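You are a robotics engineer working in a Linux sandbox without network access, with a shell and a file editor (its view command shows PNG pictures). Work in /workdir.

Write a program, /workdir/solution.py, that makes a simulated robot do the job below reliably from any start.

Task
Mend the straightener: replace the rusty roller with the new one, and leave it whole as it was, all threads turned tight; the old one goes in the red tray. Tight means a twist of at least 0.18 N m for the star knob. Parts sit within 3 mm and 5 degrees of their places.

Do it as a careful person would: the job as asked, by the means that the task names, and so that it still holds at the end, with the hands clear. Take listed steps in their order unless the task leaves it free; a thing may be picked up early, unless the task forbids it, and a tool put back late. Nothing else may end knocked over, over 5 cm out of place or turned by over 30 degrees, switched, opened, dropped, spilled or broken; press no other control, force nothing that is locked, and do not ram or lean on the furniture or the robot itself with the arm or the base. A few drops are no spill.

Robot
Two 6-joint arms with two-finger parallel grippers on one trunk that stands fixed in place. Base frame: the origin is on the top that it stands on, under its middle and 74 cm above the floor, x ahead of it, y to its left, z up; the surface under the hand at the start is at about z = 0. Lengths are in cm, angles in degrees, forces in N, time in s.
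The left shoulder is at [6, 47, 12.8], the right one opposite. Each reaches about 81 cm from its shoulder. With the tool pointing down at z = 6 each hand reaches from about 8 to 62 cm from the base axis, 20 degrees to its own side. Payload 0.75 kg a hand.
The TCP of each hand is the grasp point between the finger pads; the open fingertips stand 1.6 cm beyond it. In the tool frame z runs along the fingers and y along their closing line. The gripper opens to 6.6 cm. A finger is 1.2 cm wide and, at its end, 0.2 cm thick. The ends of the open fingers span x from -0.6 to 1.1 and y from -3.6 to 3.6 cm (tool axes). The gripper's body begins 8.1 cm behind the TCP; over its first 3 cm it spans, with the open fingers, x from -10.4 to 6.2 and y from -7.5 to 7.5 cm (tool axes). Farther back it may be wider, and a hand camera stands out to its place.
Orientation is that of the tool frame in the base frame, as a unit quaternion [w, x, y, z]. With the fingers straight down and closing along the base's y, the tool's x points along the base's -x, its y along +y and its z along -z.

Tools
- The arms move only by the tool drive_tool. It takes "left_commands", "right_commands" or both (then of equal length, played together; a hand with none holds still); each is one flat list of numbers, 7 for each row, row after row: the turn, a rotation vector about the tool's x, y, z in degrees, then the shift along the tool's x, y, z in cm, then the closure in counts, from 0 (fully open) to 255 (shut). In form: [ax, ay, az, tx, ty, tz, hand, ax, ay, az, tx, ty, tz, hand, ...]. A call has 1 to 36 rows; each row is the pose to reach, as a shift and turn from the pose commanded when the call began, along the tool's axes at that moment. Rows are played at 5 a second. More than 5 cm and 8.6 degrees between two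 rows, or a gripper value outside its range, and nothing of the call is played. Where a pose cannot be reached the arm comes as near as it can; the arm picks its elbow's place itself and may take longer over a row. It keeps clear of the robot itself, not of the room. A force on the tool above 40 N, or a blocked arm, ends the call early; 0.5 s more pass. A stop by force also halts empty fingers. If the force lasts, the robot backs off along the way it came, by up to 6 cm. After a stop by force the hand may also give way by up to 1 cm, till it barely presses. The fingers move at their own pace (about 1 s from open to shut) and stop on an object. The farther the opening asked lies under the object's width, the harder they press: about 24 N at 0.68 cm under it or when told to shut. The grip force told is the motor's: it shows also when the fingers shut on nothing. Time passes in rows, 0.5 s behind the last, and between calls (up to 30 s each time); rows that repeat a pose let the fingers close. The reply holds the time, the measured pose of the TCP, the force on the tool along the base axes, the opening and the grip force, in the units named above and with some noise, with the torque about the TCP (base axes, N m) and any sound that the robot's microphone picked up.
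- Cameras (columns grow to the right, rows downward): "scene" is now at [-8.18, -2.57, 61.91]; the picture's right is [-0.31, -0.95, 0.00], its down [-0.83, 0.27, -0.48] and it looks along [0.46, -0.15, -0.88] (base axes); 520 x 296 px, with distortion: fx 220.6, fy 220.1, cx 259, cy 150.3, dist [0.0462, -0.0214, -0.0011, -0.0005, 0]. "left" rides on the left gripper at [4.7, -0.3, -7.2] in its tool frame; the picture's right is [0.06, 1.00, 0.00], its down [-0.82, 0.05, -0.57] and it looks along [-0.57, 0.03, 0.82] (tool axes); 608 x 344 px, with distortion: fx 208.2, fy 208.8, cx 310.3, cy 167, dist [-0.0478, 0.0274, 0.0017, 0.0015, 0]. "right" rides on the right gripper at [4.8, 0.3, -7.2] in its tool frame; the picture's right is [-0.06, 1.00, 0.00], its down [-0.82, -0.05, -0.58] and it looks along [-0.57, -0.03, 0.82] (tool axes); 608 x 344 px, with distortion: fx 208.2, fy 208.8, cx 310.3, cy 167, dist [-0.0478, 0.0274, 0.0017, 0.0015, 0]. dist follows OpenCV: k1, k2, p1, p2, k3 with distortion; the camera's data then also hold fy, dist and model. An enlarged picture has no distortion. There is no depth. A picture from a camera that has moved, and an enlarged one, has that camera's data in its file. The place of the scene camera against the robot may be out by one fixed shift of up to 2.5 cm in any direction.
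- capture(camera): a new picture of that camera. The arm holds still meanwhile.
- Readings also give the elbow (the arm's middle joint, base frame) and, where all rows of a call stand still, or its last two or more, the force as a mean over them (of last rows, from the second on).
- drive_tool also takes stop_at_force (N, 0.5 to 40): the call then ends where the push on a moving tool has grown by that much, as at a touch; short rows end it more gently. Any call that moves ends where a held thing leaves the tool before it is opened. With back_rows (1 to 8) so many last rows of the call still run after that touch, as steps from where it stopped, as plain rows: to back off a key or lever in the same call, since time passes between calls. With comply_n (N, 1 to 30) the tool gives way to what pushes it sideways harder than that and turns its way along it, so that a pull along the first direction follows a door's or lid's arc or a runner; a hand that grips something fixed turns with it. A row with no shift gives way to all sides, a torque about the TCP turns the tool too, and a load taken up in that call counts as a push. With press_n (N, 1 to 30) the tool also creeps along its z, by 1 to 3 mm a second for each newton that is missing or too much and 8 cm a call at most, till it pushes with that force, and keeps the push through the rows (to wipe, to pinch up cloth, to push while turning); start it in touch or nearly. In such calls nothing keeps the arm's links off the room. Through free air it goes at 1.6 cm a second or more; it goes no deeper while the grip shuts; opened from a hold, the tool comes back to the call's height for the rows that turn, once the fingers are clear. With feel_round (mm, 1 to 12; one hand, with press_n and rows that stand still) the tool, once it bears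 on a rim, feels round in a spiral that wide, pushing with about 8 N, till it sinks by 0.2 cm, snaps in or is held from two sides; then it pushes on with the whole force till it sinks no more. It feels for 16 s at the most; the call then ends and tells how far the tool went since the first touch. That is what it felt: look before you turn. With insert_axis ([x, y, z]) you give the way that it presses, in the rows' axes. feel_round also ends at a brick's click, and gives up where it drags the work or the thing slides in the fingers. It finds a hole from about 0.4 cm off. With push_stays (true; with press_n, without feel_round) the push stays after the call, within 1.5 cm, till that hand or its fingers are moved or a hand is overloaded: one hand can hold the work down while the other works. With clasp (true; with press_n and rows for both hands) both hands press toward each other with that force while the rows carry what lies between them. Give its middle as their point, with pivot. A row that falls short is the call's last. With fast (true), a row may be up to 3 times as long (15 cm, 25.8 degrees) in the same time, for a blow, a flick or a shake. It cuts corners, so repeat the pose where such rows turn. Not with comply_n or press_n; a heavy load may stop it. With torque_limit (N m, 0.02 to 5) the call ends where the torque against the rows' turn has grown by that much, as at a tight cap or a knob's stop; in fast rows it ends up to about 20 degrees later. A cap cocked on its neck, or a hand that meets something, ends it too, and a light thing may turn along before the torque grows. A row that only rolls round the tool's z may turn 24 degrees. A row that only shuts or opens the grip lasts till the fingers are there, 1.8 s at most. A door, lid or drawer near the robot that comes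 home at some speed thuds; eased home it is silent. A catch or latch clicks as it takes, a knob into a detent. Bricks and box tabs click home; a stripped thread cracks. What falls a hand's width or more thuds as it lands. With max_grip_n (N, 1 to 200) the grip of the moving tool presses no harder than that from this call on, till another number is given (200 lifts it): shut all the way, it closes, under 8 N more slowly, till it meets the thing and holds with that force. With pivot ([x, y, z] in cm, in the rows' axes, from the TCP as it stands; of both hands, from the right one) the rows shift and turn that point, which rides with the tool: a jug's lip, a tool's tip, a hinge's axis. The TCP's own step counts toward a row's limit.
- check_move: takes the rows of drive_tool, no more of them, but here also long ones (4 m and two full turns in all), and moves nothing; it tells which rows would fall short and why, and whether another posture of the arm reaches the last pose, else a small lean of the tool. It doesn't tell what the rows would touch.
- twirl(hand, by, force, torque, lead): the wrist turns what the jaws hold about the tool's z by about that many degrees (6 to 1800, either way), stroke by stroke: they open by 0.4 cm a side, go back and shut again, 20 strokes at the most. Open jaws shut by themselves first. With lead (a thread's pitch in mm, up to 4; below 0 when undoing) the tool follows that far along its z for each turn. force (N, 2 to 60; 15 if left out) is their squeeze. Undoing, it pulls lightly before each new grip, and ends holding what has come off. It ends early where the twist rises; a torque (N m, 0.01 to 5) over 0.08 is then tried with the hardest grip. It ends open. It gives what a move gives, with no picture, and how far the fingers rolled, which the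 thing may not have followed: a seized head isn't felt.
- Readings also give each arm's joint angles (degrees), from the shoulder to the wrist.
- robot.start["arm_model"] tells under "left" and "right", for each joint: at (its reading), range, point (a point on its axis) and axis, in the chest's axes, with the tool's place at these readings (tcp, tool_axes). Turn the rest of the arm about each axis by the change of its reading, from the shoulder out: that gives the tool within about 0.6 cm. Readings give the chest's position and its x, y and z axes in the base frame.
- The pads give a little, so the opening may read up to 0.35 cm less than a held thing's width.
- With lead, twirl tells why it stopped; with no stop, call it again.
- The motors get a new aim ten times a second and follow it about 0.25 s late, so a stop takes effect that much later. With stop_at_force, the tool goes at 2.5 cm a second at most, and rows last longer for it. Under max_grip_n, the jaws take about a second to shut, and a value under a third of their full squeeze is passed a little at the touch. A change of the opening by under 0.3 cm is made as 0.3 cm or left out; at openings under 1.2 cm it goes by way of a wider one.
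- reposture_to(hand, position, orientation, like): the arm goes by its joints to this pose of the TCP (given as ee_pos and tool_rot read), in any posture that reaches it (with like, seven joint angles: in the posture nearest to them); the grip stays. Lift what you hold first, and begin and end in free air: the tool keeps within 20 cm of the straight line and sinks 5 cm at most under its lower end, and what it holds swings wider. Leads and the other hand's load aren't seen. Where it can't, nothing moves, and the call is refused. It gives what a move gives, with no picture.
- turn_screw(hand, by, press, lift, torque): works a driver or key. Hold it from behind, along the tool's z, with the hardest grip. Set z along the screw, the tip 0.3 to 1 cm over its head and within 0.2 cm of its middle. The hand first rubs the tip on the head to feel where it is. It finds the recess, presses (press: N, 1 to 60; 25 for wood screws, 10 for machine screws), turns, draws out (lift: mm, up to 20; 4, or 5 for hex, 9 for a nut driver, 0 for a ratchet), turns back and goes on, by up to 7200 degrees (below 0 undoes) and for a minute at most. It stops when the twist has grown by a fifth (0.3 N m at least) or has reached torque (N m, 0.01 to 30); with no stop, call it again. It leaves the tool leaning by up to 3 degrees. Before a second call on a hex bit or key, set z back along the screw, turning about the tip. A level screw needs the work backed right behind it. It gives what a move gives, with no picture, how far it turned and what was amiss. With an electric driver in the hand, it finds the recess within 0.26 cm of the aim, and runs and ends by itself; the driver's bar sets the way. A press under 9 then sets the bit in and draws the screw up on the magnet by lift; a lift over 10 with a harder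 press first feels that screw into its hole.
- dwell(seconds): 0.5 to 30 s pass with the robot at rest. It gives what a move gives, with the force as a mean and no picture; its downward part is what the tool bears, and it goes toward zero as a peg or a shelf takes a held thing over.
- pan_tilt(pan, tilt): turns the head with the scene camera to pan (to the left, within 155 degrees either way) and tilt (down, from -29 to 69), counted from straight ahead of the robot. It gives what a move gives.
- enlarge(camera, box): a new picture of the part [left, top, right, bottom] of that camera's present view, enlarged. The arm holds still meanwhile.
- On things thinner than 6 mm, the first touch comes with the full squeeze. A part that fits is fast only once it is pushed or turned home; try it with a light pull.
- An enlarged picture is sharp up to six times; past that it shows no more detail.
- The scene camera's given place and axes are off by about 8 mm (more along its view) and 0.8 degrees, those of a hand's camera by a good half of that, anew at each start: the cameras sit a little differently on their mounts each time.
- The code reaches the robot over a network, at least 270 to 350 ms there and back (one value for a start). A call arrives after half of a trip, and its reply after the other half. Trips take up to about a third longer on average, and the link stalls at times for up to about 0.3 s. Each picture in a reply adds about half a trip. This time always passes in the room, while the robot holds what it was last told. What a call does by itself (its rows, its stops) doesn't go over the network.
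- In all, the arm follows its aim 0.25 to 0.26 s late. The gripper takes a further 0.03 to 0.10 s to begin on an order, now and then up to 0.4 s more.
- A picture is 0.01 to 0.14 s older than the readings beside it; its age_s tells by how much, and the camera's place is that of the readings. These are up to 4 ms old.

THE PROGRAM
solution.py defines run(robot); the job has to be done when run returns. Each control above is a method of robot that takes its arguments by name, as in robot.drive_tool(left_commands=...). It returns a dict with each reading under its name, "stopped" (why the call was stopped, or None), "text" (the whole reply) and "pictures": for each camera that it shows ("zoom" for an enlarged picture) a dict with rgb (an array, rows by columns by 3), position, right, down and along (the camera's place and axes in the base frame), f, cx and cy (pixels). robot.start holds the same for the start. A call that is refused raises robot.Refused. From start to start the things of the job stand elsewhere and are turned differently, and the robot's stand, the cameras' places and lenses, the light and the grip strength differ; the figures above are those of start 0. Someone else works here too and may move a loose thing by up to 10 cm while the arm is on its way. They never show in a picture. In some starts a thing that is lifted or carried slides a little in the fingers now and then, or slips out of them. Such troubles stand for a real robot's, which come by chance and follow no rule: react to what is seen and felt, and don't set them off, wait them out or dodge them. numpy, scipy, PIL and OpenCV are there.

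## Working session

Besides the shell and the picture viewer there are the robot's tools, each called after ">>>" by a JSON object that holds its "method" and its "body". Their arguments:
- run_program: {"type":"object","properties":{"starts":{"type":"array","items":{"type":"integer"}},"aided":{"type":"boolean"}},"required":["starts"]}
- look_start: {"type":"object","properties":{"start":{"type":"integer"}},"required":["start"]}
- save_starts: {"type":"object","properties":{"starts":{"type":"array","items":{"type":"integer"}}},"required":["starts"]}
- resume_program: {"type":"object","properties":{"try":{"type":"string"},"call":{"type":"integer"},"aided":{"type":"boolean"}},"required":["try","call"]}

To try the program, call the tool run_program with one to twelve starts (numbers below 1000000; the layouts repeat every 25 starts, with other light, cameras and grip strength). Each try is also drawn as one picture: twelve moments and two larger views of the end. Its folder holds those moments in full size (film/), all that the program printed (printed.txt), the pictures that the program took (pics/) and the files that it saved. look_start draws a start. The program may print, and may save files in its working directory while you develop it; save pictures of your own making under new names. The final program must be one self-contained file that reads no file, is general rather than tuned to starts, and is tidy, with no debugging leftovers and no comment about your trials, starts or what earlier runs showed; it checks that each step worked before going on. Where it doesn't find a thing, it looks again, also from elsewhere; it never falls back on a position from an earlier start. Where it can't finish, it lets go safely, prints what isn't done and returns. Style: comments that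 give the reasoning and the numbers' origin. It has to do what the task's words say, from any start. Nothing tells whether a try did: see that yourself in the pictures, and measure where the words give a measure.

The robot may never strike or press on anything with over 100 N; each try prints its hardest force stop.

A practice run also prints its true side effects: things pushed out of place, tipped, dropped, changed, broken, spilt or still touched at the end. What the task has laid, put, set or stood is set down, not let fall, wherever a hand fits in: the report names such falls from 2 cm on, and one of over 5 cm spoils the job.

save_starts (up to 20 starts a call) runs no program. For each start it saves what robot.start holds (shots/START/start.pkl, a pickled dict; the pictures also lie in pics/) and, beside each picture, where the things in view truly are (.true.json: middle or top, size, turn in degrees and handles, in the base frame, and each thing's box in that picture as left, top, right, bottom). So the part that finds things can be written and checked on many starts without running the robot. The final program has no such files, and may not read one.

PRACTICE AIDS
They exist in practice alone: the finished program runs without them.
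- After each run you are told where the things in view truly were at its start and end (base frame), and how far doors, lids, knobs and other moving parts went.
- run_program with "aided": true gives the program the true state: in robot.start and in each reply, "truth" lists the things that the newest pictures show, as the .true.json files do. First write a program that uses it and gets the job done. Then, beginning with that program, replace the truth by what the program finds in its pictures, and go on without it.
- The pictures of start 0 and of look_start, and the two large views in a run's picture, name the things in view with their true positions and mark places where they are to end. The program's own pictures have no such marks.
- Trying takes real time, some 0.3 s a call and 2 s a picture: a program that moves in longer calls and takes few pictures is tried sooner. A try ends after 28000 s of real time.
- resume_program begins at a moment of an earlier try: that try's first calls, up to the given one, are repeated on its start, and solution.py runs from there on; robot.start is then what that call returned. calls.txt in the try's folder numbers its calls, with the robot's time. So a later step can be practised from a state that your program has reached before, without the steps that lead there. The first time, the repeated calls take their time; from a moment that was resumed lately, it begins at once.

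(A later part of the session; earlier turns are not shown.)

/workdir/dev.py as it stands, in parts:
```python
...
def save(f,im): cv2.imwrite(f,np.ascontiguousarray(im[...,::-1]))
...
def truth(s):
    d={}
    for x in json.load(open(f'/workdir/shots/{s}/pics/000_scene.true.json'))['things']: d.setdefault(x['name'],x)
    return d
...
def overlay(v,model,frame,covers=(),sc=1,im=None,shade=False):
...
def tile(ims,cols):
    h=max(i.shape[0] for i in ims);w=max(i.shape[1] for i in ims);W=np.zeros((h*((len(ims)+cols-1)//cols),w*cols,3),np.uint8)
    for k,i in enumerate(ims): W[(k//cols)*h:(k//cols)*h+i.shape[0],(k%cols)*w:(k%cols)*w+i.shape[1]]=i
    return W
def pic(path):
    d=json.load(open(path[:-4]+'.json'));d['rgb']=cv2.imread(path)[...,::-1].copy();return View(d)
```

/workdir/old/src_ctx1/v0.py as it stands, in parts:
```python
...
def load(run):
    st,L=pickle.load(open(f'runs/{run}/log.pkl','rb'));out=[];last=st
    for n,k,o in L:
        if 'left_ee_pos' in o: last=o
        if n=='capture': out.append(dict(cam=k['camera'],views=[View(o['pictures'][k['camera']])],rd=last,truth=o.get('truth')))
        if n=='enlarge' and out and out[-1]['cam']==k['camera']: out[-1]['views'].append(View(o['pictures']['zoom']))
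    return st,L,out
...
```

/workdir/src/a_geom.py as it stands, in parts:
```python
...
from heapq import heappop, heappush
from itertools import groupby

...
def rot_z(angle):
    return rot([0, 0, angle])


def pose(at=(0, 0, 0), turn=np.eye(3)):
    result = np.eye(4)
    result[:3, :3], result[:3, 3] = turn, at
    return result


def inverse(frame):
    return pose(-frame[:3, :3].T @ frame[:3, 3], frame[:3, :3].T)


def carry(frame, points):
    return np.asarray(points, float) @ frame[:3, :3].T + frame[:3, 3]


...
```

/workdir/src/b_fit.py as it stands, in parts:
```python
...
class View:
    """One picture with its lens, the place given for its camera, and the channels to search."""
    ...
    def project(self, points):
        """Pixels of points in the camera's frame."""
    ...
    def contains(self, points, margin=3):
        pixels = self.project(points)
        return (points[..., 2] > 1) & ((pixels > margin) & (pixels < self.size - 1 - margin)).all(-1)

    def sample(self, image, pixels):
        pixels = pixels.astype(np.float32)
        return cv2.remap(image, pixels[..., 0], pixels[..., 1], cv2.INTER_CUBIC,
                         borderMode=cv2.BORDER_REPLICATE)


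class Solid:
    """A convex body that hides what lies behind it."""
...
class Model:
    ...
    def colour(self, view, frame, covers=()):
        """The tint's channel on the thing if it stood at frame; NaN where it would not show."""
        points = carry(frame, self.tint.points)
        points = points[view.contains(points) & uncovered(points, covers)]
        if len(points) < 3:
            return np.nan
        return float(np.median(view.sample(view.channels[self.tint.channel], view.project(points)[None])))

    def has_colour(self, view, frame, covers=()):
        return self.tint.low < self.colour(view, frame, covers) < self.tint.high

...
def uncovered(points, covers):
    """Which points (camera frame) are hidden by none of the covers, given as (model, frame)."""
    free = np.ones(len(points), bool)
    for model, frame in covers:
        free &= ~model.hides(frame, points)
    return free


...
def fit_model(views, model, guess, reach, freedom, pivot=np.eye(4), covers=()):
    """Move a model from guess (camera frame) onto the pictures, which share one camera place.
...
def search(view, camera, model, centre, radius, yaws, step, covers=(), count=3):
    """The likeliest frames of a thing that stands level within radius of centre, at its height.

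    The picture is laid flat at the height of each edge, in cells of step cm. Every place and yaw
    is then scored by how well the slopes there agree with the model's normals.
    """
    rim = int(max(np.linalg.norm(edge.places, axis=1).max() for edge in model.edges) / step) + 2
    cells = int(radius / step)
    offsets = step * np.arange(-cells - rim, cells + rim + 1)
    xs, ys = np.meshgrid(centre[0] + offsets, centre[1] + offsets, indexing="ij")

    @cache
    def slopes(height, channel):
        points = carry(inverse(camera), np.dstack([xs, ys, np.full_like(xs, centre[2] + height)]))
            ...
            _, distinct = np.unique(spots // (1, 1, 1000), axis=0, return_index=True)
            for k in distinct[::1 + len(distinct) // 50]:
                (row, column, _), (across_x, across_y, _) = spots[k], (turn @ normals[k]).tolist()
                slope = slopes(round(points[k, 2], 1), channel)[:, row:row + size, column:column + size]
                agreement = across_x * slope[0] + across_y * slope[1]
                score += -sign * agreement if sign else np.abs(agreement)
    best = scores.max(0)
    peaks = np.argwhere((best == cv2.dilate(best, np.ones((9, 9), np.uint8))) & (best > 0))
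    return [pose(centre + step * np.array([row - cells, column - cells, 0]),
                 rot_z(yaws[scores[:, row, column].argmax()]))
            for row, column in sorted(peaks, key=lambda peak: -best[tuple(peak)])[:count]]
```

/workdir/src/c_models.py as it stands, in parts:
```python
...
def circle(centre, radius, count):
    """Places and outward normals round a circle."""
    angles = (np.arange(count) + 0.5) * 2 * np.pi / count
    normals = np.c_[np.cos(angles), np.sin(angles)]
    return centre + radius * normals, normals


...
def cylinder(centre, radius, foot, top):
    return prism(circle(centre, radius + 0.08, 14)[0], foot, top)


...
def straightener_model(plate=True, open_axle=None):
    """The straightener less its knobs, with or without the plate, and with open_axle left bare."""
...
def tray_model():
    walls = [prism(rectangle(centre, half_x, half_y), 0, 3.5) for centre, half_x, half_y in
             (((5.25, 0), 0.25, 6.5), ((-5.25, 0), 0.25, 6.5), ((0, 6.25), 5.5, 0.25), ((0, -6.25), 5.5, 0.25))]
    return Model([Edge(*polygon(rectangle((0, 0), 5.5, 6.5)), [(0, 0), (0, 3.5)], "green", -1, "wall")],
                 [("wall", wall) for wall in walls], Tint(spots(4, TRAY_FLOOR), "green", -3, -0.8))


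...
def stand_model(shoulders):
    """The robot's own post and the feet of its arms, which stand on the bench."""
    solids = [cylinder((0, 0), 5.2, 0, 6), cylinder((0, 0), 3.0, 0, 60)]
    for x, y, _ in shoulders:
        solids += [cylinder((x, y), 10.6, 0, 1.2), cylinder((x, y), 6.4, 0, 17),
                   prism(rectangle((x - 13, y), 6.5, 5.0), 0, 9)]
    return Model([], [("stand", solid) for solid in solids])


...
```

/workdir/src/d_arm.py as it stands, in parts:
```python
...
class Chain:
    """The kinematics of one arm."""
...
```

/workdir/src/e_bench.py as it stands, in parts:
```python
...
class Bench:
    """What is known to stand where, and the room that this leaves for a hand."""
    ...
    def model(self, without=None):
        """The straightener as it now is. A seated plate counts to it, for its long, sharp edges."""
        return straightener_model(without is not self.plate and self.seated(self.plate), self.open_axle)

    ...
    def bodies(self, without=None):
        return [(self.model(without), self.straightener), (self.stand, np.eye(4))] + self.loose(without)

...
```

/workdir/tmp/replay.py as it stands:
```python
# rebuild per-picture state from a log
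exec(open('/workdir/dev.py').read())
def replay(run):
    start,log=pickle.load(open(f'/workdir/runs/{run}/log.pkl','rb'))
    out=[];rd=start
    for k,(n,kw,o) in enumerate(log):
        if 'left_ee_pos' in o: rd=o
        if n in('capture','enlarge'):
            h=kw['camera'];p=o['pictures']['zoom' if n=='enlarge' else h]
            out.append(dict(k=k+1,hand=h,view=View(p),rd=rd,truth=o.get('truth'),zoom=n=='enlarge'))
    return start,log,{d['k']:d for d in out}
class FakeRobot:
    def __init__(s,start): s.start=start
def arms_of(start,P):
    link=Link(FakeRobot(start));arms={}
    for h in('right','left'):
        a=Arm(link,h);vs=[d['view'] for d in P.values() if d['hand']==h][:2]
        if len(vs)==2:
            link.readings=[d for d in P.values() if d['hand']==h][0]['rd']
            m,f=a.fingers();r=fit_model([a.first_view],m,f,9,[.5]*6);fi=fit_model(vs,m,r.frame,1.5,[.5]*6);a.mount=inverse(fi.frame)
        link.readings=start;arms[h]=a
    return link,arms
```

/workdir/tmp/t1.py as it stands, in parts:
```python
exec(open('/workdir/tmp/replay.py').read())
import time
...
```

```bash
cd /workdir; python3 - <<'E'
s=open('src/b_fit.py').read()
old=s[s.index("    return [pose(centre + step * np.array([row - cells"):]
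new='''    frames = (pose(centre + step * np.array([row - cells, column - cells, 0]), rot_z(yaws[scores[:, row, column].argmax()]))
              for row, column in sorted(peaks, key=lambda peak: -best[tuple(peak)]))
    return list(islice((frame for frame in frames if model.has_colour(view, inverse(camera) @ frame, covers)), count))


'''
s=s.replace(old,new)
s=s.replace('''is then scored by how well the slopes there agree with the model's normals.
''','''is then scored by how well the slopes there agree with the model's normals, and the best are
    checked for the thing's colour.
''')
open('src/b_fit.py','w').write(s)
s=open('src/a_geom.py').read()
s=s.replace("from itertools import groupby","from itertools import groupby, islice")
open('src/a_geom.py','w').write(s)
E
cat > tmp/s2.py <<'E'
exec(open('/workdir/dev.py').read())
import time
def vals(m,v,f,cov=()):
    p=carry(f,m.tint.points);p=p[v.contains(p)&uncovered(p,cov)]
    return np.percentile(v.sample(v.channels[m.tint.channel],v.project(p)[None]),[15,50,85]) if len(p) else None
runs=[f'012_start{n}' for n in range(25,37)]+['011_start4','011_start13','011_start6']
for run in runs[int(sys.argv[1])::2]:
    start,log=pickle.load(open(f'runs/{run}/log.pkl','rb'));n=int(run.split('start')[1])%25
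    t=truth(n);v=View(log[1][2]['pictures']['scene']);C=v.given
    m=straightener_model();cs=search(v,C,m,np.array([20,0,0.]),36,np.arange(0,360,4),.6)
    f=fit_model([v],m,inverse(C)@cs[0],2,[.6,.6,3,1.5,1.5,2]);Mt=pose((14,t['bridge plate']['centre'][1],0))
    print(run,'machine',(C@f.frame)[:3,3]-Mt[:3,3],f'{f.share:.2f}',vals(m,v,f.frame))
    C=Mt@inverse(f.frame);b=Bench([type('A',(),dict(chain=Chain(start,h))) for h in('left','right')]);b.straightener=Mt
    cov=[(mm,inverse(C)@ff) for mm,ff in b.bodies()]
    for th,key in((b.leaflet,'leaflet'),(b.tray,'red tray'),(b.spare,'new roller')):
        t0=time.time();cs=search(v,C,th.model,Mt[:3,3],45,th.yaws,th.step,cov,4);line=f'    {key[:4]} {time.time()-t0:.1f}s'
        for c in cs:
            f=fit_model([v],th.model,inverse(C)@c,np.degrees(2.5*th.step/65),[.3,.3,4,1,1,.2],covers=cov);W=C@f.frame
            line+=f' | {(W[:2,3]-t[key].get("centre",t[key].get("top"))[:2]).round(1)} {f.share:.2f}/{f.count} {vals(th.model,v,f.frame,cov)}'
        print(line)
E
python3 tmp/s2.py 0 > tmp/o1.txt 2>&1 & python3 tmp/s2.py 1 > tmp/o2.txt 2>&1; wait; cat tmp/o1.txt tmp/o2.txt | cut -c1-170
```

```text
012_start25 machine [-0.71 -1.9  -1.21] 0.62 [0.29 0.33 0.36]
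    leaf 12.3s | [-50.2  16.2] 0.75/9 [-0.07 -0.06 -0.06] | [-0.4 -0.1] 0.56/10 [0.09 0.13 0.2 ] | [-4.7  9. ] 0.05/2 [0.13 0.24 0.39] | [-24.6 -42. ] 0.17/4 [0.04 0.2  0
    red  3.3s | [0.  1.5] 0.09/14 [-1.49 -1.42 -1.35] | [-30.9 -34.4] 0.57/43 [-0.85 -0.85 -0.84] | [-4.9  2.8] 0.06/9 [-1.48 -0.96 -0.37] | [-29.6  13.9] 0.14/12 [-0.88 
    new  5.5s | [-0.2 -0.1] 0.95/182 [-0.1  -0.09 -0.07] | [25.2 40.9] 0.20/39 [-0.16 -0.13 -0.12] | [24.8 38.2] 0.13/25 [-0.15 -0.12 -0.12] | [36.7 43.3] 0.31/60 [-0.14 
012_start27 machine [ 3.24 -0.16 -1.01] 0.58 [0.27 0.31 0.37]
    leaf 8.0s | [-41.1  -7.3] 0.47/20 [-0.44  0.02  0.37] | [-41.   28.2] 0.47/20 [-0.41  0.04  0.35] | [-41.1 -15.5] 0.61/20 [-0.46  0.08  0.36] | [-41.   37.9] 0.59/19 
    red  1.4s | [0.9 1.7] 0.22/34 [-1.5  -1.39 -1.32]
    new  5.8s | [-0.  0.] 0.79/152 [-0.08 -0.06 -0.05] | [38.4 16.3] 0.30/58 [-0.1  -0.09  0.14] | [37.7  1.5] 0.11/22 [-0.12 -0.1  -0.09] | [40.6 17.7] 0.41/58 [-0.18 -0
012_start29 machine [ 0.53  2.65 -0.63] 0.56 [0.34 0.38 0.43]
    leaf 9.8s | [-44.6  22.8] 0.58/25 [-0.13  0.27  0.3 ] | [-44.6   8.2] 0.49/21 [-0.14  0.27  0.3 ] | [-44.5  -5.6] 0.35/15 [-0.13  0.28  0.3 ] | [-44.7  32.3] 0.52/16 
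    red  2.9s | [0.5 2. ] 0.27/33 [-1.37 -1.25 -1.15]
    new  9.3s | [-0.2 -0.3] 0.76/146 [-0.02 -0.01  0.01] | [36.6 15.2] 0.34/66 [-0.03 -0.02  0.22] | [39.1 16.8] 0.37/51 [-0.04 -0.03 -0.01] | [32.8  0.1] 0.10/20 [-0.05 
012_start31 machine [ 2.53 -0.14 -0.64] 0.66 [0.21 0.25 0.31]
    leaf 7.7s | [-43.9  -5.1] 0.58/25 [-0.17  0.27  0.43] | [-43.9 -13.5] 0.66/21 [-0.19  0.38  0.43] | [-44.1  43.6] 0.58/18 [-0.17  0.27  0.43] | [-43.9   2.8] 0.44/19 
    red  1.2s | [0.7 1.9] 0.19/30 [-1.49 -1.47 -1.39] | [-4.5  3. ] 0.07/11 [-1.52 -1.16 -0.43] | [-26.  -73.5] 0.03/3 [-0.83 -0.83 -0.79] | [-26.  -68.8] 0.03/2 [-0.84 -
    new  6.9s | [-0.1 -0. ] 0.52/65 [-0.17 -0.16 -0.13] | [19.5 -7.5] 0.41/67 [-0.21 -0.17 -0.13] | [17.  -8.4] 0.35/68 [-0.17 -0.14  0.14] | [ 17.3 -22.7] 0.14/27 [-0.2 
012_start33 machine [ 2.28 -0.4  -1.2 ] 0.65 [0.3  0.34 0.4 ]
    leaf 9.8s | [-43.2   2. ] 0.49/21 [-0.36  0.28  0.35] | [-43.2  37.3] 0.47/20 [-0.33  0.28  0.33] | [-43.2  41.6] 0.57/20 [-0.35  0.28  0.33] | [-43.2  -6.3] 0.53/17 
    red  3.8s | [0.  1.8] 0.10/16 [-1.45 -1.36 -1.25] | [ 0.  -3.8] 0.13/20 [-1.37 -1.25 -0.37]
    new  7.1s | [-0.2 -0.1] 0.90/173 [-0.07 -0.05 -0.05] | [ 34.8 -24.6] 0.10/20 [-0.11 -0.09 -0.06] | [37.9 -9.7] 0.35/68 [-0.26 -0.08 -0.07] | [30.8 -7.8] 0.11/21 [-0.0
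012_start35 machine [-0.13  0.36 -1.62] 0.64 [0.33 0.38 0.42]
    leaf 9.0s | [  8.8 -19.1] 0.37/16 [0.01 0.04 0.08] | [-10.9   3.1] 0.16/5 [0.01 0.06 0.3 ] | [-52.2  26.3] 0.75/12 [-0.37 -0.13  0.52] | [-52.9 -11.1] 0.73/11 [-0.42 
    red  3.6s | [0.  1.9] 0.10/16 [-1.33 -1.28 -1.18] | [-4.7  2.6] 0.07/11 [-1.37 -0.95 -0.27]
    new  4.2s | [-0.1 -0.1] 0.85/163 [-0.04 -0.02 -0.01] | [-2.6 -2.1] 0.17/33 [-0.29 -0.27 -0.1 ] | [16.8  7.5] 0.12/23 [-0.04 -0.03 -0.02] | [19.9  3.6] 0.14/27 [-0.28 
011_start4 machine [ 1.33 -1.23 -0.67] 0.62 [0.24 0.28 0.35]
    leaf 10.7s | [-44.9 -16.2] 0.60/26 [-0.17  0.24  0.37] | [-45.   33.5] 0.53/16 [-0.26  0.34  0.38] | [-45.   -2.8] 0.42/18 [-0.14  0.32  0.37] | [-44.9  -6.9] 0.42/18
    red  1.7s | [0.1 1.5] 0.09/14 [-1.46 -1.38 -1.28]
    new  10.0s | [-0.3 -0.2] 0.71/136 [-0.11 -0.09 -0.08] | [45.7 41.8] 0.31/60 [-0.18 -0.13 -0.12] | [32.8 -0.1] 0.13/24 [-0.15 -0.14 -0.11] | [33.1 38.9] 0.15/29 [-0.16
011_start6 machine [-1.73 -1.39  0.28] 0.62 [0.27 0.32 0.35]
    leaf 2.6s | [-56.8  30.2] 0.91/10 [-0.03 -0.03 -0.02] | [-51.9  31. ] 0.25/3 [-0.03 -0.03  0.11] | [-50.4  -1.7] 0.42/8 [-0.02  0.01  0.39] | [-32.1 -28.6] 0.21/4 [0.
    red  0.6s | [-0.1  1.9] 0.11/17 [-1.48 -1.43 -1.29] | [-0.1 -2.9] 0.08/13 [-1.45 -1.35 -0.85] | [-30.9 -33.6] 0.85/47 [-0.84 -0.84 -0.84] | [-31. -12.] 0.78/43 [-0.84
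    new  2.1s | [-20.1 -26.7] 0.08/16 [-0.11 -0.1  -0.09] | [-11.5 -14.1] 0.21/40 [-0.14  0.28  0.33] | [-21.8 -28.4] 0.08/16 [-0.11 -0.1  -0.09] | [-11.5 -11.5] 0.06/12 
012_start26 machine [-0.99 -0.92  0.42] 0.62 [0.28 0.33 0.38]
    leaf 12.6s | [-51.2  22.3] 0.62/10 [-0.13 -0.07  0.55] | [-49.4 -15. ] 0.73/11 [-0.31 -0.08  0.02] | [-30.4 -38.4] 0.12/3 [0.   0.24 0.36] | [-9.5 -9.6] 0.17/4 [0.08 
    red  3.3s | [0.  1.5] 0.08/12 [-1.46 -1.39 -1.27]
    new  4.2s | [-0.2 -0.1] 0.92/177 [-0.08 -0.06 -0.03] | [2.9 0.4] 0.16/30 [-0.33 -0.3  -0.14] | [-11.5  16. ] 0.07/14 [-0.31 -0.3  -0.28] | [-11.7  26.4] 0.15/29 [-0.3
012_start28 machine [-1.39 -0.12 -0.31] 0.63 [0.21 0.26 0.3 ]
    leaf 7.4s | [-50.9 -18.2] 0.85/11 [-0.05 -0.04  0.56] | [-52.9  19.1] 0.71/10 [-0.04 -0.04  0.42] | [-45.8 -48. ] 0.21/5 [0.09 0.14 0.42] | [-35.2 -51.7] 0.15/3 [0.09
    red  1.4s | [0.5 2.4] 0.27/42 [-1.62 -1.47 -1.38] | [-30.8 -31.9] 0.63/50 [-0.91 -0.88 -0.87] | [-29.6  13.9] 0.14/12 [-0.92 -0.89 -0.82] | [-31.5 -13.4] 0.11/8 [-0.8
    new  5.6s | [-0.2 -0.2] 0.84/161 [-0.15 -0.13 -0.13] | [23.  12.8] 0.38/23 [-0.21 -0.19 -0.18] | [-6.2 -9.7] 0.11/20 [-0.14 -0.12 -0.12] | [5.2 5.8] 0.22/42 [-0.18  0
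012_start30 machine [ 1.94  0.75 -0.14] 0.67 [0.21 0.26 0.32]
    leaf 7.7s | [-44.4  30.1] 0.55/17 [-0.17  0.31  0.42] | [-44.4  -1.2] 0.33/14 [-0.07  0.29  0.42] | [-0.1  0.2] 0.80/20 [0.15 0.19 0.23] | [-8.2  0.5] 0.19/6 [0.14 0.
    red  3.7s | [0.7 1.9] 0.20/31 [-1.58 -1.47 -1.37] | [-31.9 -31.1] 0.59/48 [-0.89 -0.83 -0.8 ] | [0.9 7.5] 0.15/23 [-1.52 -1.4  -0.45] | [-32.  -43.2] 0.55/46 [-0.85 -
    new  11.2s | [-0.2 -0.2] 0.70/135 [-0.1  -0.07 -0.06] | [25.7 14.7] 0.12/24 [-0.21 -0.19 -0.18] | [39.5 15.4] 0.43/83 [-0.18 -0.18 -0.18] | [-3.1 -1.5] 0.24/47 [-0.42
012_start32 machine [ 2.92 -0.54 -0.13] 0.62 [0.32 0.36 0.41]
    leaf 7.8s | [-37.3  28.2] 0.61/19 [-0.34  0.18  0.35] | [0.2 0.1] 0.62/20 [0.06 0.1  0.12] | [-36.9 -28.9] 0.50/16 [-0.36  0.32  0.35] | [-37.   -7.7] 0.40/17 [-0.35 
    red  1.3s | [0.8 1.9] 0.20/32 [-1.47 -1.4  -1.27] | [-4.7  2.5] 0.09/14 [-1.43 -1.17 -0.34]
    new  8.0s | [-0.1 -0.1] 0.89/171 [-0.08 -0.07 -0.06] | [36.3  8.6] 0.51/92 [-0.1 -0.1 -0.1] | [39.5 50.9] 0.32/61 [-0.12 -0.1  -0.09] | [24.2 41.8] 0.16/31 [-0.15 -0.
012_start34 machine [ 1.01 -0.74 -0.69] 0.62 [0.3  0.34 0.37]
    leaf 10.0s | [-39.9  35.5] 0.48/15 [-0.23  0.34  0.38] | [0.1 0. ] 0.72/21 [0.08 0.13 0.14] | [-31.8   2.3] 0.08/3 [-0.05  0.3   0.37] | [-8.6 -0.6] 0.38/11 [0.1  0.1
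    red  3.2s | [0.4 1.6] 0.08/13 [-1.44 -1.35 -1.26] | [-31.5 -33.1] 0.62/49 [-0.86 -0.85 -0.85] | [-4.7  2.6] 0.06/9 [-1.45 -0.92 -0.37] | [-31.4 -10.9] 0.65/52 [-0.86 
    new  7.5s | [-0.2  0.1] 0.89/171 [-0.09 -0.09 -0.08] | [32.4 -7.8] 0.17/33 [-0.15 -0.12 -0.1 ] | [28.4 30.8] 0.12/23 [-0.14 -0.12 -0.11] | [39.6 33.6] 0.31/60 [-0.15 
012_start36 machine [ 2.2   0.59 -0.26] 0.62 [0.29 0.34 0.37]
    leaf 8.9s | [-42.6  -2.6] 0.47/20 [-0.33  0.36  0.4 ] | [-42.6 -11. ] 0.61/20 [-0.34  0.36  0.4 ] | [-42.6   7.2] 0.42/18 [-0.34  0.36  0.4 ] | [-42.7  20.1] 0.51/22 
    red  3.6s | [0.8 1.8] 0.22/34 [-1.55 -1.48 -1.38] | [-32.1 -31.6] 0.72/50 [-0.84 -0.82 -0.79] | [1.  7.7] 0.15/24 [-1.53 -1.17 -0.4 ] | [-4.9  2.3] 0.06/9 [-1.51 -0.9
    new  5.8s | [0.1 0. ] 0.83/159 [-0.14 -0.12 -0.11] | [12.4  8.1] 0.33/64 [-0.14 -0.12  0.1 ] | [10.1 -6.6] 0.21/41 [-0.18 -0.14 -0.13] | [23.2 -4.3] 0.35/67 [-0.14 -0
011_start13 machine [2.72 0.55 0.86] 0.59 [0.27 0.3  0.33]
    leaf 10.5s | [-41. -21.] 0.58/19 [-0.18  0.37  0.4 ] | [-41.   2.] 0.44/19 [-0.07  0.25  0.39] | [-41.   14.5] 0.42/18 [-0.05  0.3   0.38] | [-0.6  0.2] 0.61/19 [0.13
    red  1.8s | [0.2 0.1] 0.29/46 [-1.44 -1.33 -1.2 ] | [-4.7  1.1] 0.16/26 [-1.36 -0.97 -0.37]
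    new  9.2s | [-0.3 -0.1] 0.65/124 [-0.08 -0.05 -0.05] | [28.3 -8.5] 0.10/20 [-0.17 -0.13 -0.12] | [ 57.8 -17.6] 0.10/19 [-0.15 -0.11 -0.11] | [43.3 -2.6] 0.33/64 [-0.1
```

```bash
cd /workdir; cat > tmp/p1.py <<'E'
exec(open('/workdir/dev.py').read())
ims=[]
for f in ['runs/011_start13/pics/233_right.png','runs/011_start13/pics/204_left.png','runs/011_start13/pics/200_right.png','runs/012_start31/pics/002_scene.png']:
    v=pic(f);im=v.rgb.copy();C=inverse(v.given)
    for lean_,col in((0,(255,0,0)),(25,(0,255,0))):
        for z in range(0,45,2):
            p=carry(C,np.array([-z*np.tan(np.radians(lean_)),0,z]))
            if v.contains(p): cv2.circle(im,tuple(v.project(p).astype(int).tolist()),2,col,-1)
    ims.append(im)
save('tmp/a.png',tile(ims,2))
E
python3 tmp/p1.py
```

```text
Traceback (most recent call last):
  File "/workdir/tmp/p1.py", line 4, in <module>
    v=pic(f);im=v.rgb.copy();C=inverse(v.given)
  File "<string>", line 40, in pic
FileNotFoundError: [Errno 2] No such file or directory: 'runs/011_start13/pics/233_right.json'
```

View /workdir/tmp/a.png

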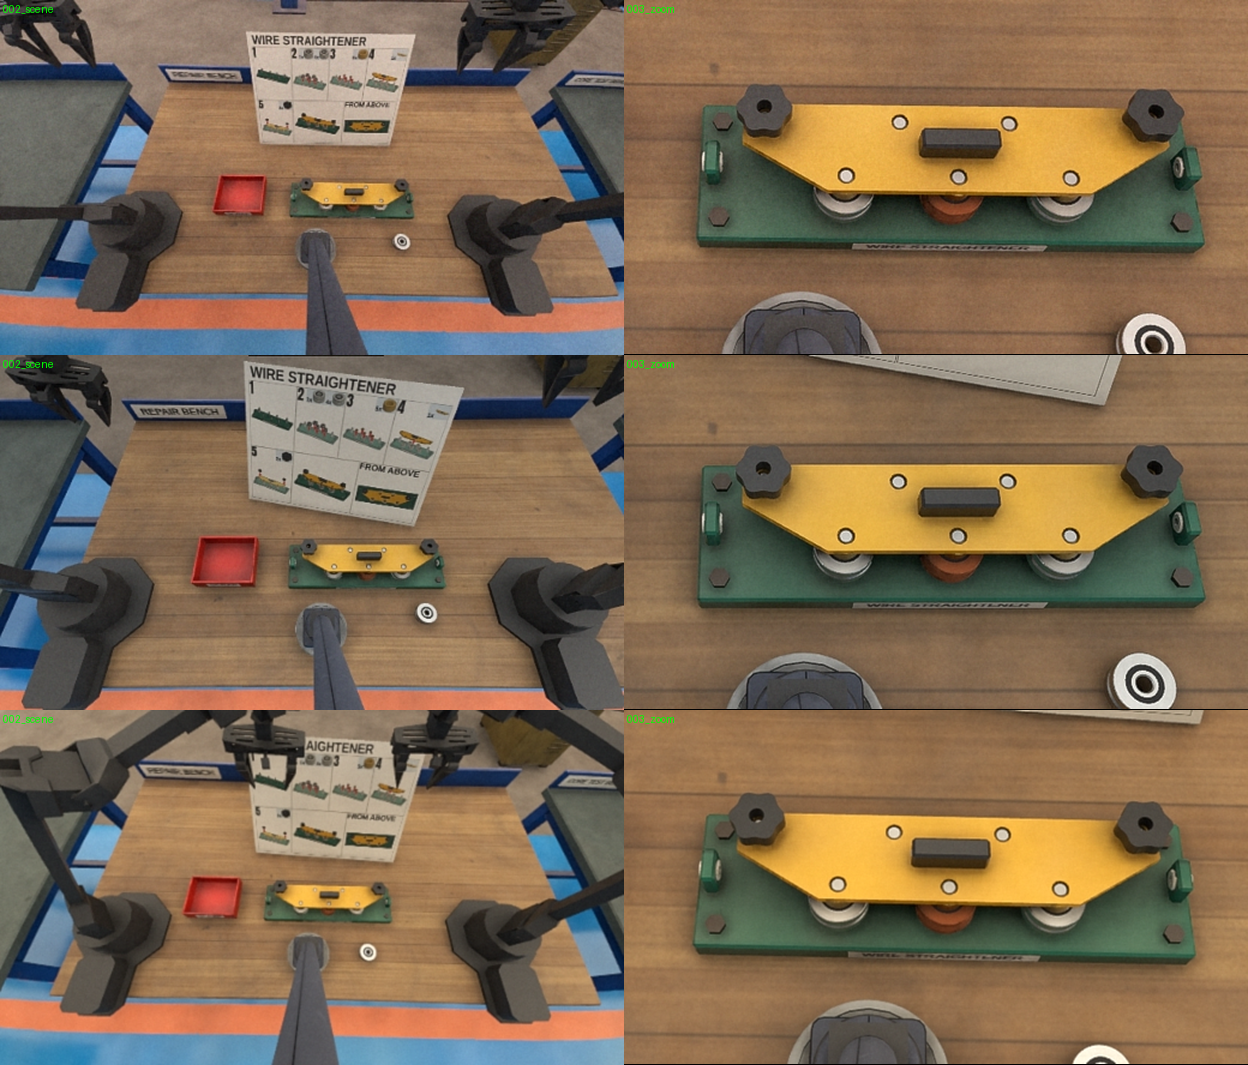

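```bash
cd /workdir; ls runs/011_start13/pics | wc -l; cat > tmp/p1.py <<'E'
exec(open('/workdir/tmp/replay.py').read())
start,log,P=replay('011_start13')
ims=[]
for k in (233,204,200,2):
    v=P[k]['view'];im=v.rgb.copy();C=inverse(v.given)
    for lean_,col in((0,(255,0,0)),(25,(0,255,0))):
        for z in range(0,45,2):
            p=carry(C,np.array([-z*np.tan(np.radians(lean_)),0,z]))
            if v.contains(p): cv2.circle(im,tuple(v.project(p).astype(int).tolist()),2,col,-1)
    ims.append(im)
save('tmp/a.png',tile(ims,2))
E
python3 tmp/p1.py
```

```text
166
```

View /workdir/tmp/a.png

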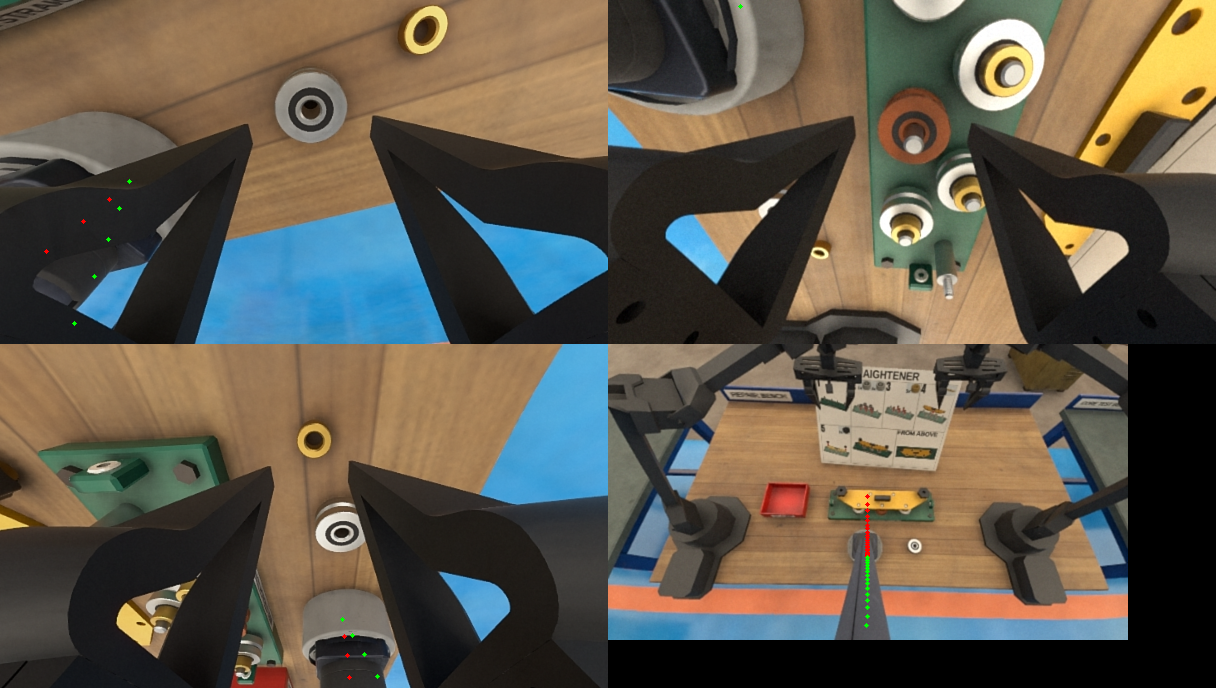

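```bash
cd /workdir; python3 - <<'E'
s=open('src/c_models.py').read()
s=s.replace('''    """The robot's own post and the feet of its arms, which stand on the bench."""
    solids = [cylinder((0, 0), 5.2, 0, 6), cylinder((0, 0), 3.0, 0, 60)]''','''    """The head's mast, which leans back, and the feet of the arms; all stand on the bench."""
    mast = Solid([(x, y, z) for z in (0, 42) for x, y in circle((-0.24 * z, 0), 3.3, 8)[0]])
    solids = [cylinder((0, 0), 5.2, 0, 6), mast]''')
open('src/c_models.py','w').write(s)
E
python3 tmp/s2.py 0 > tmp/o1.txt 2>&1 & python3 tmp/s2.py 1 > tmp/o2.txt 2>&1; wait; cat tmp/o1.txt tmp/o2.txt | grep -v "machine\|new " | cut -c1-120 | sort | head -32;cat tmp/o1.txt tmp/o2.txt | grep "new " | cut -c1-45
cat > tmp/p1.py <<'E'
exec(open('/workdir/tmp/replay.py').read())
ims=[]
for run in ('012_start25','012_start27','011_start13'):
    start,log,P=replay(run);v=P[2]['view'];n=int(run.split('start')[1])%25;t=truth(n);C=v.given
    m=straightener_model();cs=search(v,C,m,np.array([20,0,0.]),36,np.arange(0,360,4),.6)
    f=fit_model([v],m,inverse(C)@cs[0],2,[.6,.6,3,1.5,1.5,2]);Mt=pose((14,t['bridge plate']['centre'][1],0));C=Mt@inverse(f.frame)
    F=inverse(C)@pose((*t['red tray']['top'][:2],0));u=(v.project(F[:3,3])*6).astype(int)
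    im=overlay(v,tray_model(),F,sc=6);ims.append(im[u[1]-170:u[1]+150,u[0]-220:u[0]+200])
save('tmp/a.png',tile(ims,3))
E
python3 tmp/p1.py
```

```text
    leaf 10.8s | [-0.1 -0.1] 0.70/30 [0.08 0.13 0.21] | [-16.  -13.7] 0.41/15 [0.01 0.38 0.6 ] | [ 8.8 -3.7] 0.26/11 [0.
    leaf 11.0s | [-0.1  0.1] 0.77/33 [0.05 0.1  0.16] | [ 8.8 -4.1] 0.30/13 [0.08 0.09 0.1 ] | [-19.4  -9.6] 0.41/15 [0.
    leaf 12.0s | [-0.1  0.1] 0.70/30 [0.1  0.13 0.2 ] | [-45.   33.5] 0.53/16 [-0.26  0.34  0.38] | [-44.9 -24.3] 0.84/1
    leaf 12.5s | [ 0.  -0.1] 0.72/31 [0.13 0.16 0.24] | [-41.   36.9] 0.52/16 [-0.19  0.35  0.39] | [10.6 -4.3] 0.26/11 
    leaf 2.8s | [-0.4  0.8] 0.70/30 [0.11 0.15 0.18] | [-23.4  -0.1] 0.49/21 [0.02 0.39 0.58] | [9.9 2.7] 0.21/9 [0.13 0
    leaf 7.2s | [-0.1  0.2] 0.79/34 [0.03 0.06 0.11] | [10.7 -3.3] 0.26/11 [0.03 0.05 0.06] | [-24.3 -10.7] 0.27/10 [-0.
    leaf 7.7s | [0.1 0.3] 0.81/35 [0.13 0.18 0.24] | [-42.8  46.3] 0.62/16 [-0.34  0.17  0.4 ] | [11.2 -3.5] 0.14/6 [0.1
    leaf 7.9s | [-0.1  0.1] 0.79/34 [0.02 0.06 0.11] | [-22.3  -6.4] 0.42/16 [-0.04  0.25  0.53] | [ 9.4 -5.3] 0.26/11 [
    leaf 7.9s | [0.  0.1] 0.81/35 [0.09 0.13 0.2 ] | [-39.9  35.5] 0.48/15 [-0.23  0.34  0.38] | [10.4  2.1] 0.37/16 [0.
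    leaf 8.4s | [-0.2  0.9] 0.72/31 [0.16 0.18 0.22] | [-44.1  43.6] 0.58/18 [-0.17  0.27  0.43] | [4.9 0.2] 0.23/10 [0.
    leaf 8.4s | [-0.4  1.1] 0.65/28 [0.07 0.09 0.12] | [-43.3  49.9] 0.58/18 [-0.34  0.05  0.33] | [-43.2  40.9] 0.68/19
    leaf 8.7s | [0.2 0.1] 0.81/35 [0.07 0.11 0.17] | [-37.3  28.2] 0.73/19 [-0.34  0.18  0.35] | [-36.9 -26.4] 0.79/15 [
    leaf 8.8s | [0.1 0.3] 0.77/33 [0.09 0.12 0.19] | [-41.1 -10.9] 0.68/19 [-0.47  0.07  0.36] | [-41.   39.1] 0.67/18 [
    leaf 9.5s | [-0.2  0.2] 0.77/33 [0.11 0.15 0.19] | [ 9.4 -3.9] 0.28/12 [0.13 0.14 0.15] | [ 1.6 12.7] 0.37/16 [0.14 
    leaf 9.8s | [-0.2  0.1] 0.81/35 [0.15 0.19 0.25] | [-44.4  30.8] 0.67/14 [-0.17  0.28  0.42] | [10.6 -3.4] 0.28/12 [
    red  0.6s | [-0.1  1.9] 0.11/17 [-1.48 -1.43 -1.29] | [-0.1 -2.9] 0.08/13 [-1.45 -1.35 -0.85] | [-30.9 -39. ] 0.78/4
    red  1.4s | [0.4 1.6] 0.08/13 [-1.44 -1.35 -1.26] | [-4.7  2.6] 0.06/9 [-1.45 -0.92 -0.37] | [-31.3  -3.5] 0.54/43 [
    red  1.4s | [0.9 1.7] 0.22/34 [-1.5  -1.39 -1.32]
    red  1.5s | [0.8 1.8] 0.22/34 [-1.55 -1.48 -1.38] | [1.  7.7] 0.15/24 [-1.53 -1.17 -0.4 ] | [-4.9  2.3] 0.06/9 [-1.5
    red  1.7s | [0.  1.9] 0.10/16 [-1.33 -1.28 -1.18] | [-4.7  2.6] 0.07/11 [-1.37 -0.95 -0.27]
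    red  1.7s | [0.7 1.9] 0.19/30 [-1.49 -1.47 -1.39] | [-4.5  3. ] 0.07/11 [-1.52 -1.16 -0.43] | [-26.  -73.5] 0.03/3 [
    red  1.8s | [0.  1.8] 0.10/16 [-1.45 -1.36 -1.25] | [ 0.  -3.8] 0.13/20 [-1.37 -1.25 -0.37]
    red  1.8s | [0.7 1.9] 0.20/31 [-1.58 -1.47 -1.37] | [0.9 7.5] 0.15/23 [-1.52 -1.4  -0.45] | [-32.  -43.2] 0.55/46 [-
    red  2.0s | [0.2 0.1] 0.29/46 [-1.44 -1.33 -1.2 ] | [-4.7  1.1] 0.16/26 [-1.36 -0.97 -0.37]
    red  2.1s | [0.  1.8] 0.09/15 [-1.55 -1.44 -1.34] | [-29.6  13.9] 0.14/12 [-0.92 -0.89 -0.82] | [-30.8 -36.6] 0.53/4
    red  2.1s | [0.8 1.9] 0.20/32 [-1.47 -1.4  -1.27] | [-4.7  2.5] 0.09/14 [-1.43 -1.17 -0.34]
    red  2.6s | [0.  1.5] 0.08/12 [-1.46 -1.39 -1.27]
    red  2.7s | [0.  1.5] 0.09/14 [-1.49 -1.42 -1.35] | [-4.9  2.8] 0.06/9 [-1.48 -0.96 -0.37] | [-29.6  13.9] 0.14/12 [
    red  2.7s | [0.2 1.9] 0.11/17 [-1.33 -1.23 -1.15]
    red  3.0s | [0.1 1.5] 0.09/14 [-1.46 -1.38 -1.28]
    new  6.6s | [-0.2 -0.1] 0.95/182 [-0.1  -
    new  9.1s | [-0.  0.] 0.79/152 [-0.08 -0.
    new  6.0s | [-0.2 -0.3] 0.76/146 [-0.02 -
    new  9.5s | [-0.  0.] 0.59/114 [-0.17 -0.
    new  7.9s | [-0.2 -0.1] 0.90/173 [-0.07 -
    new  8.6s | [-0.1 -0.1] 0.85/163 [-0.04 -
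    new  5.5s | [-0.3 -0.2] 0.71/136 [-0.11 -
    new  2.0s | [-0.2  0.1] 0.82/158 [-0.09 -
    new  6.7s | [-0.2 -0.1] 0.92/177 [-0.08 -
    new  8.3s | [-0.2 -0.2] 0.84/161 [-0.15 -
    new  4.8s | [-0.2 -0.2] 0.70/135 [-0.1  -
    new  8.2s | [-0.1 -0.1] 0.89/171 [-0.08 -
    new  7.7s | [-0.2  0.1] 0.89/171 [-0.09 -
    new  7.2s | [0.1 0. ] 0.83/159 [-0.14 -0.
    new  6.5s | [-0.3 -0.1] 0.65/124 [-0.08 -
```

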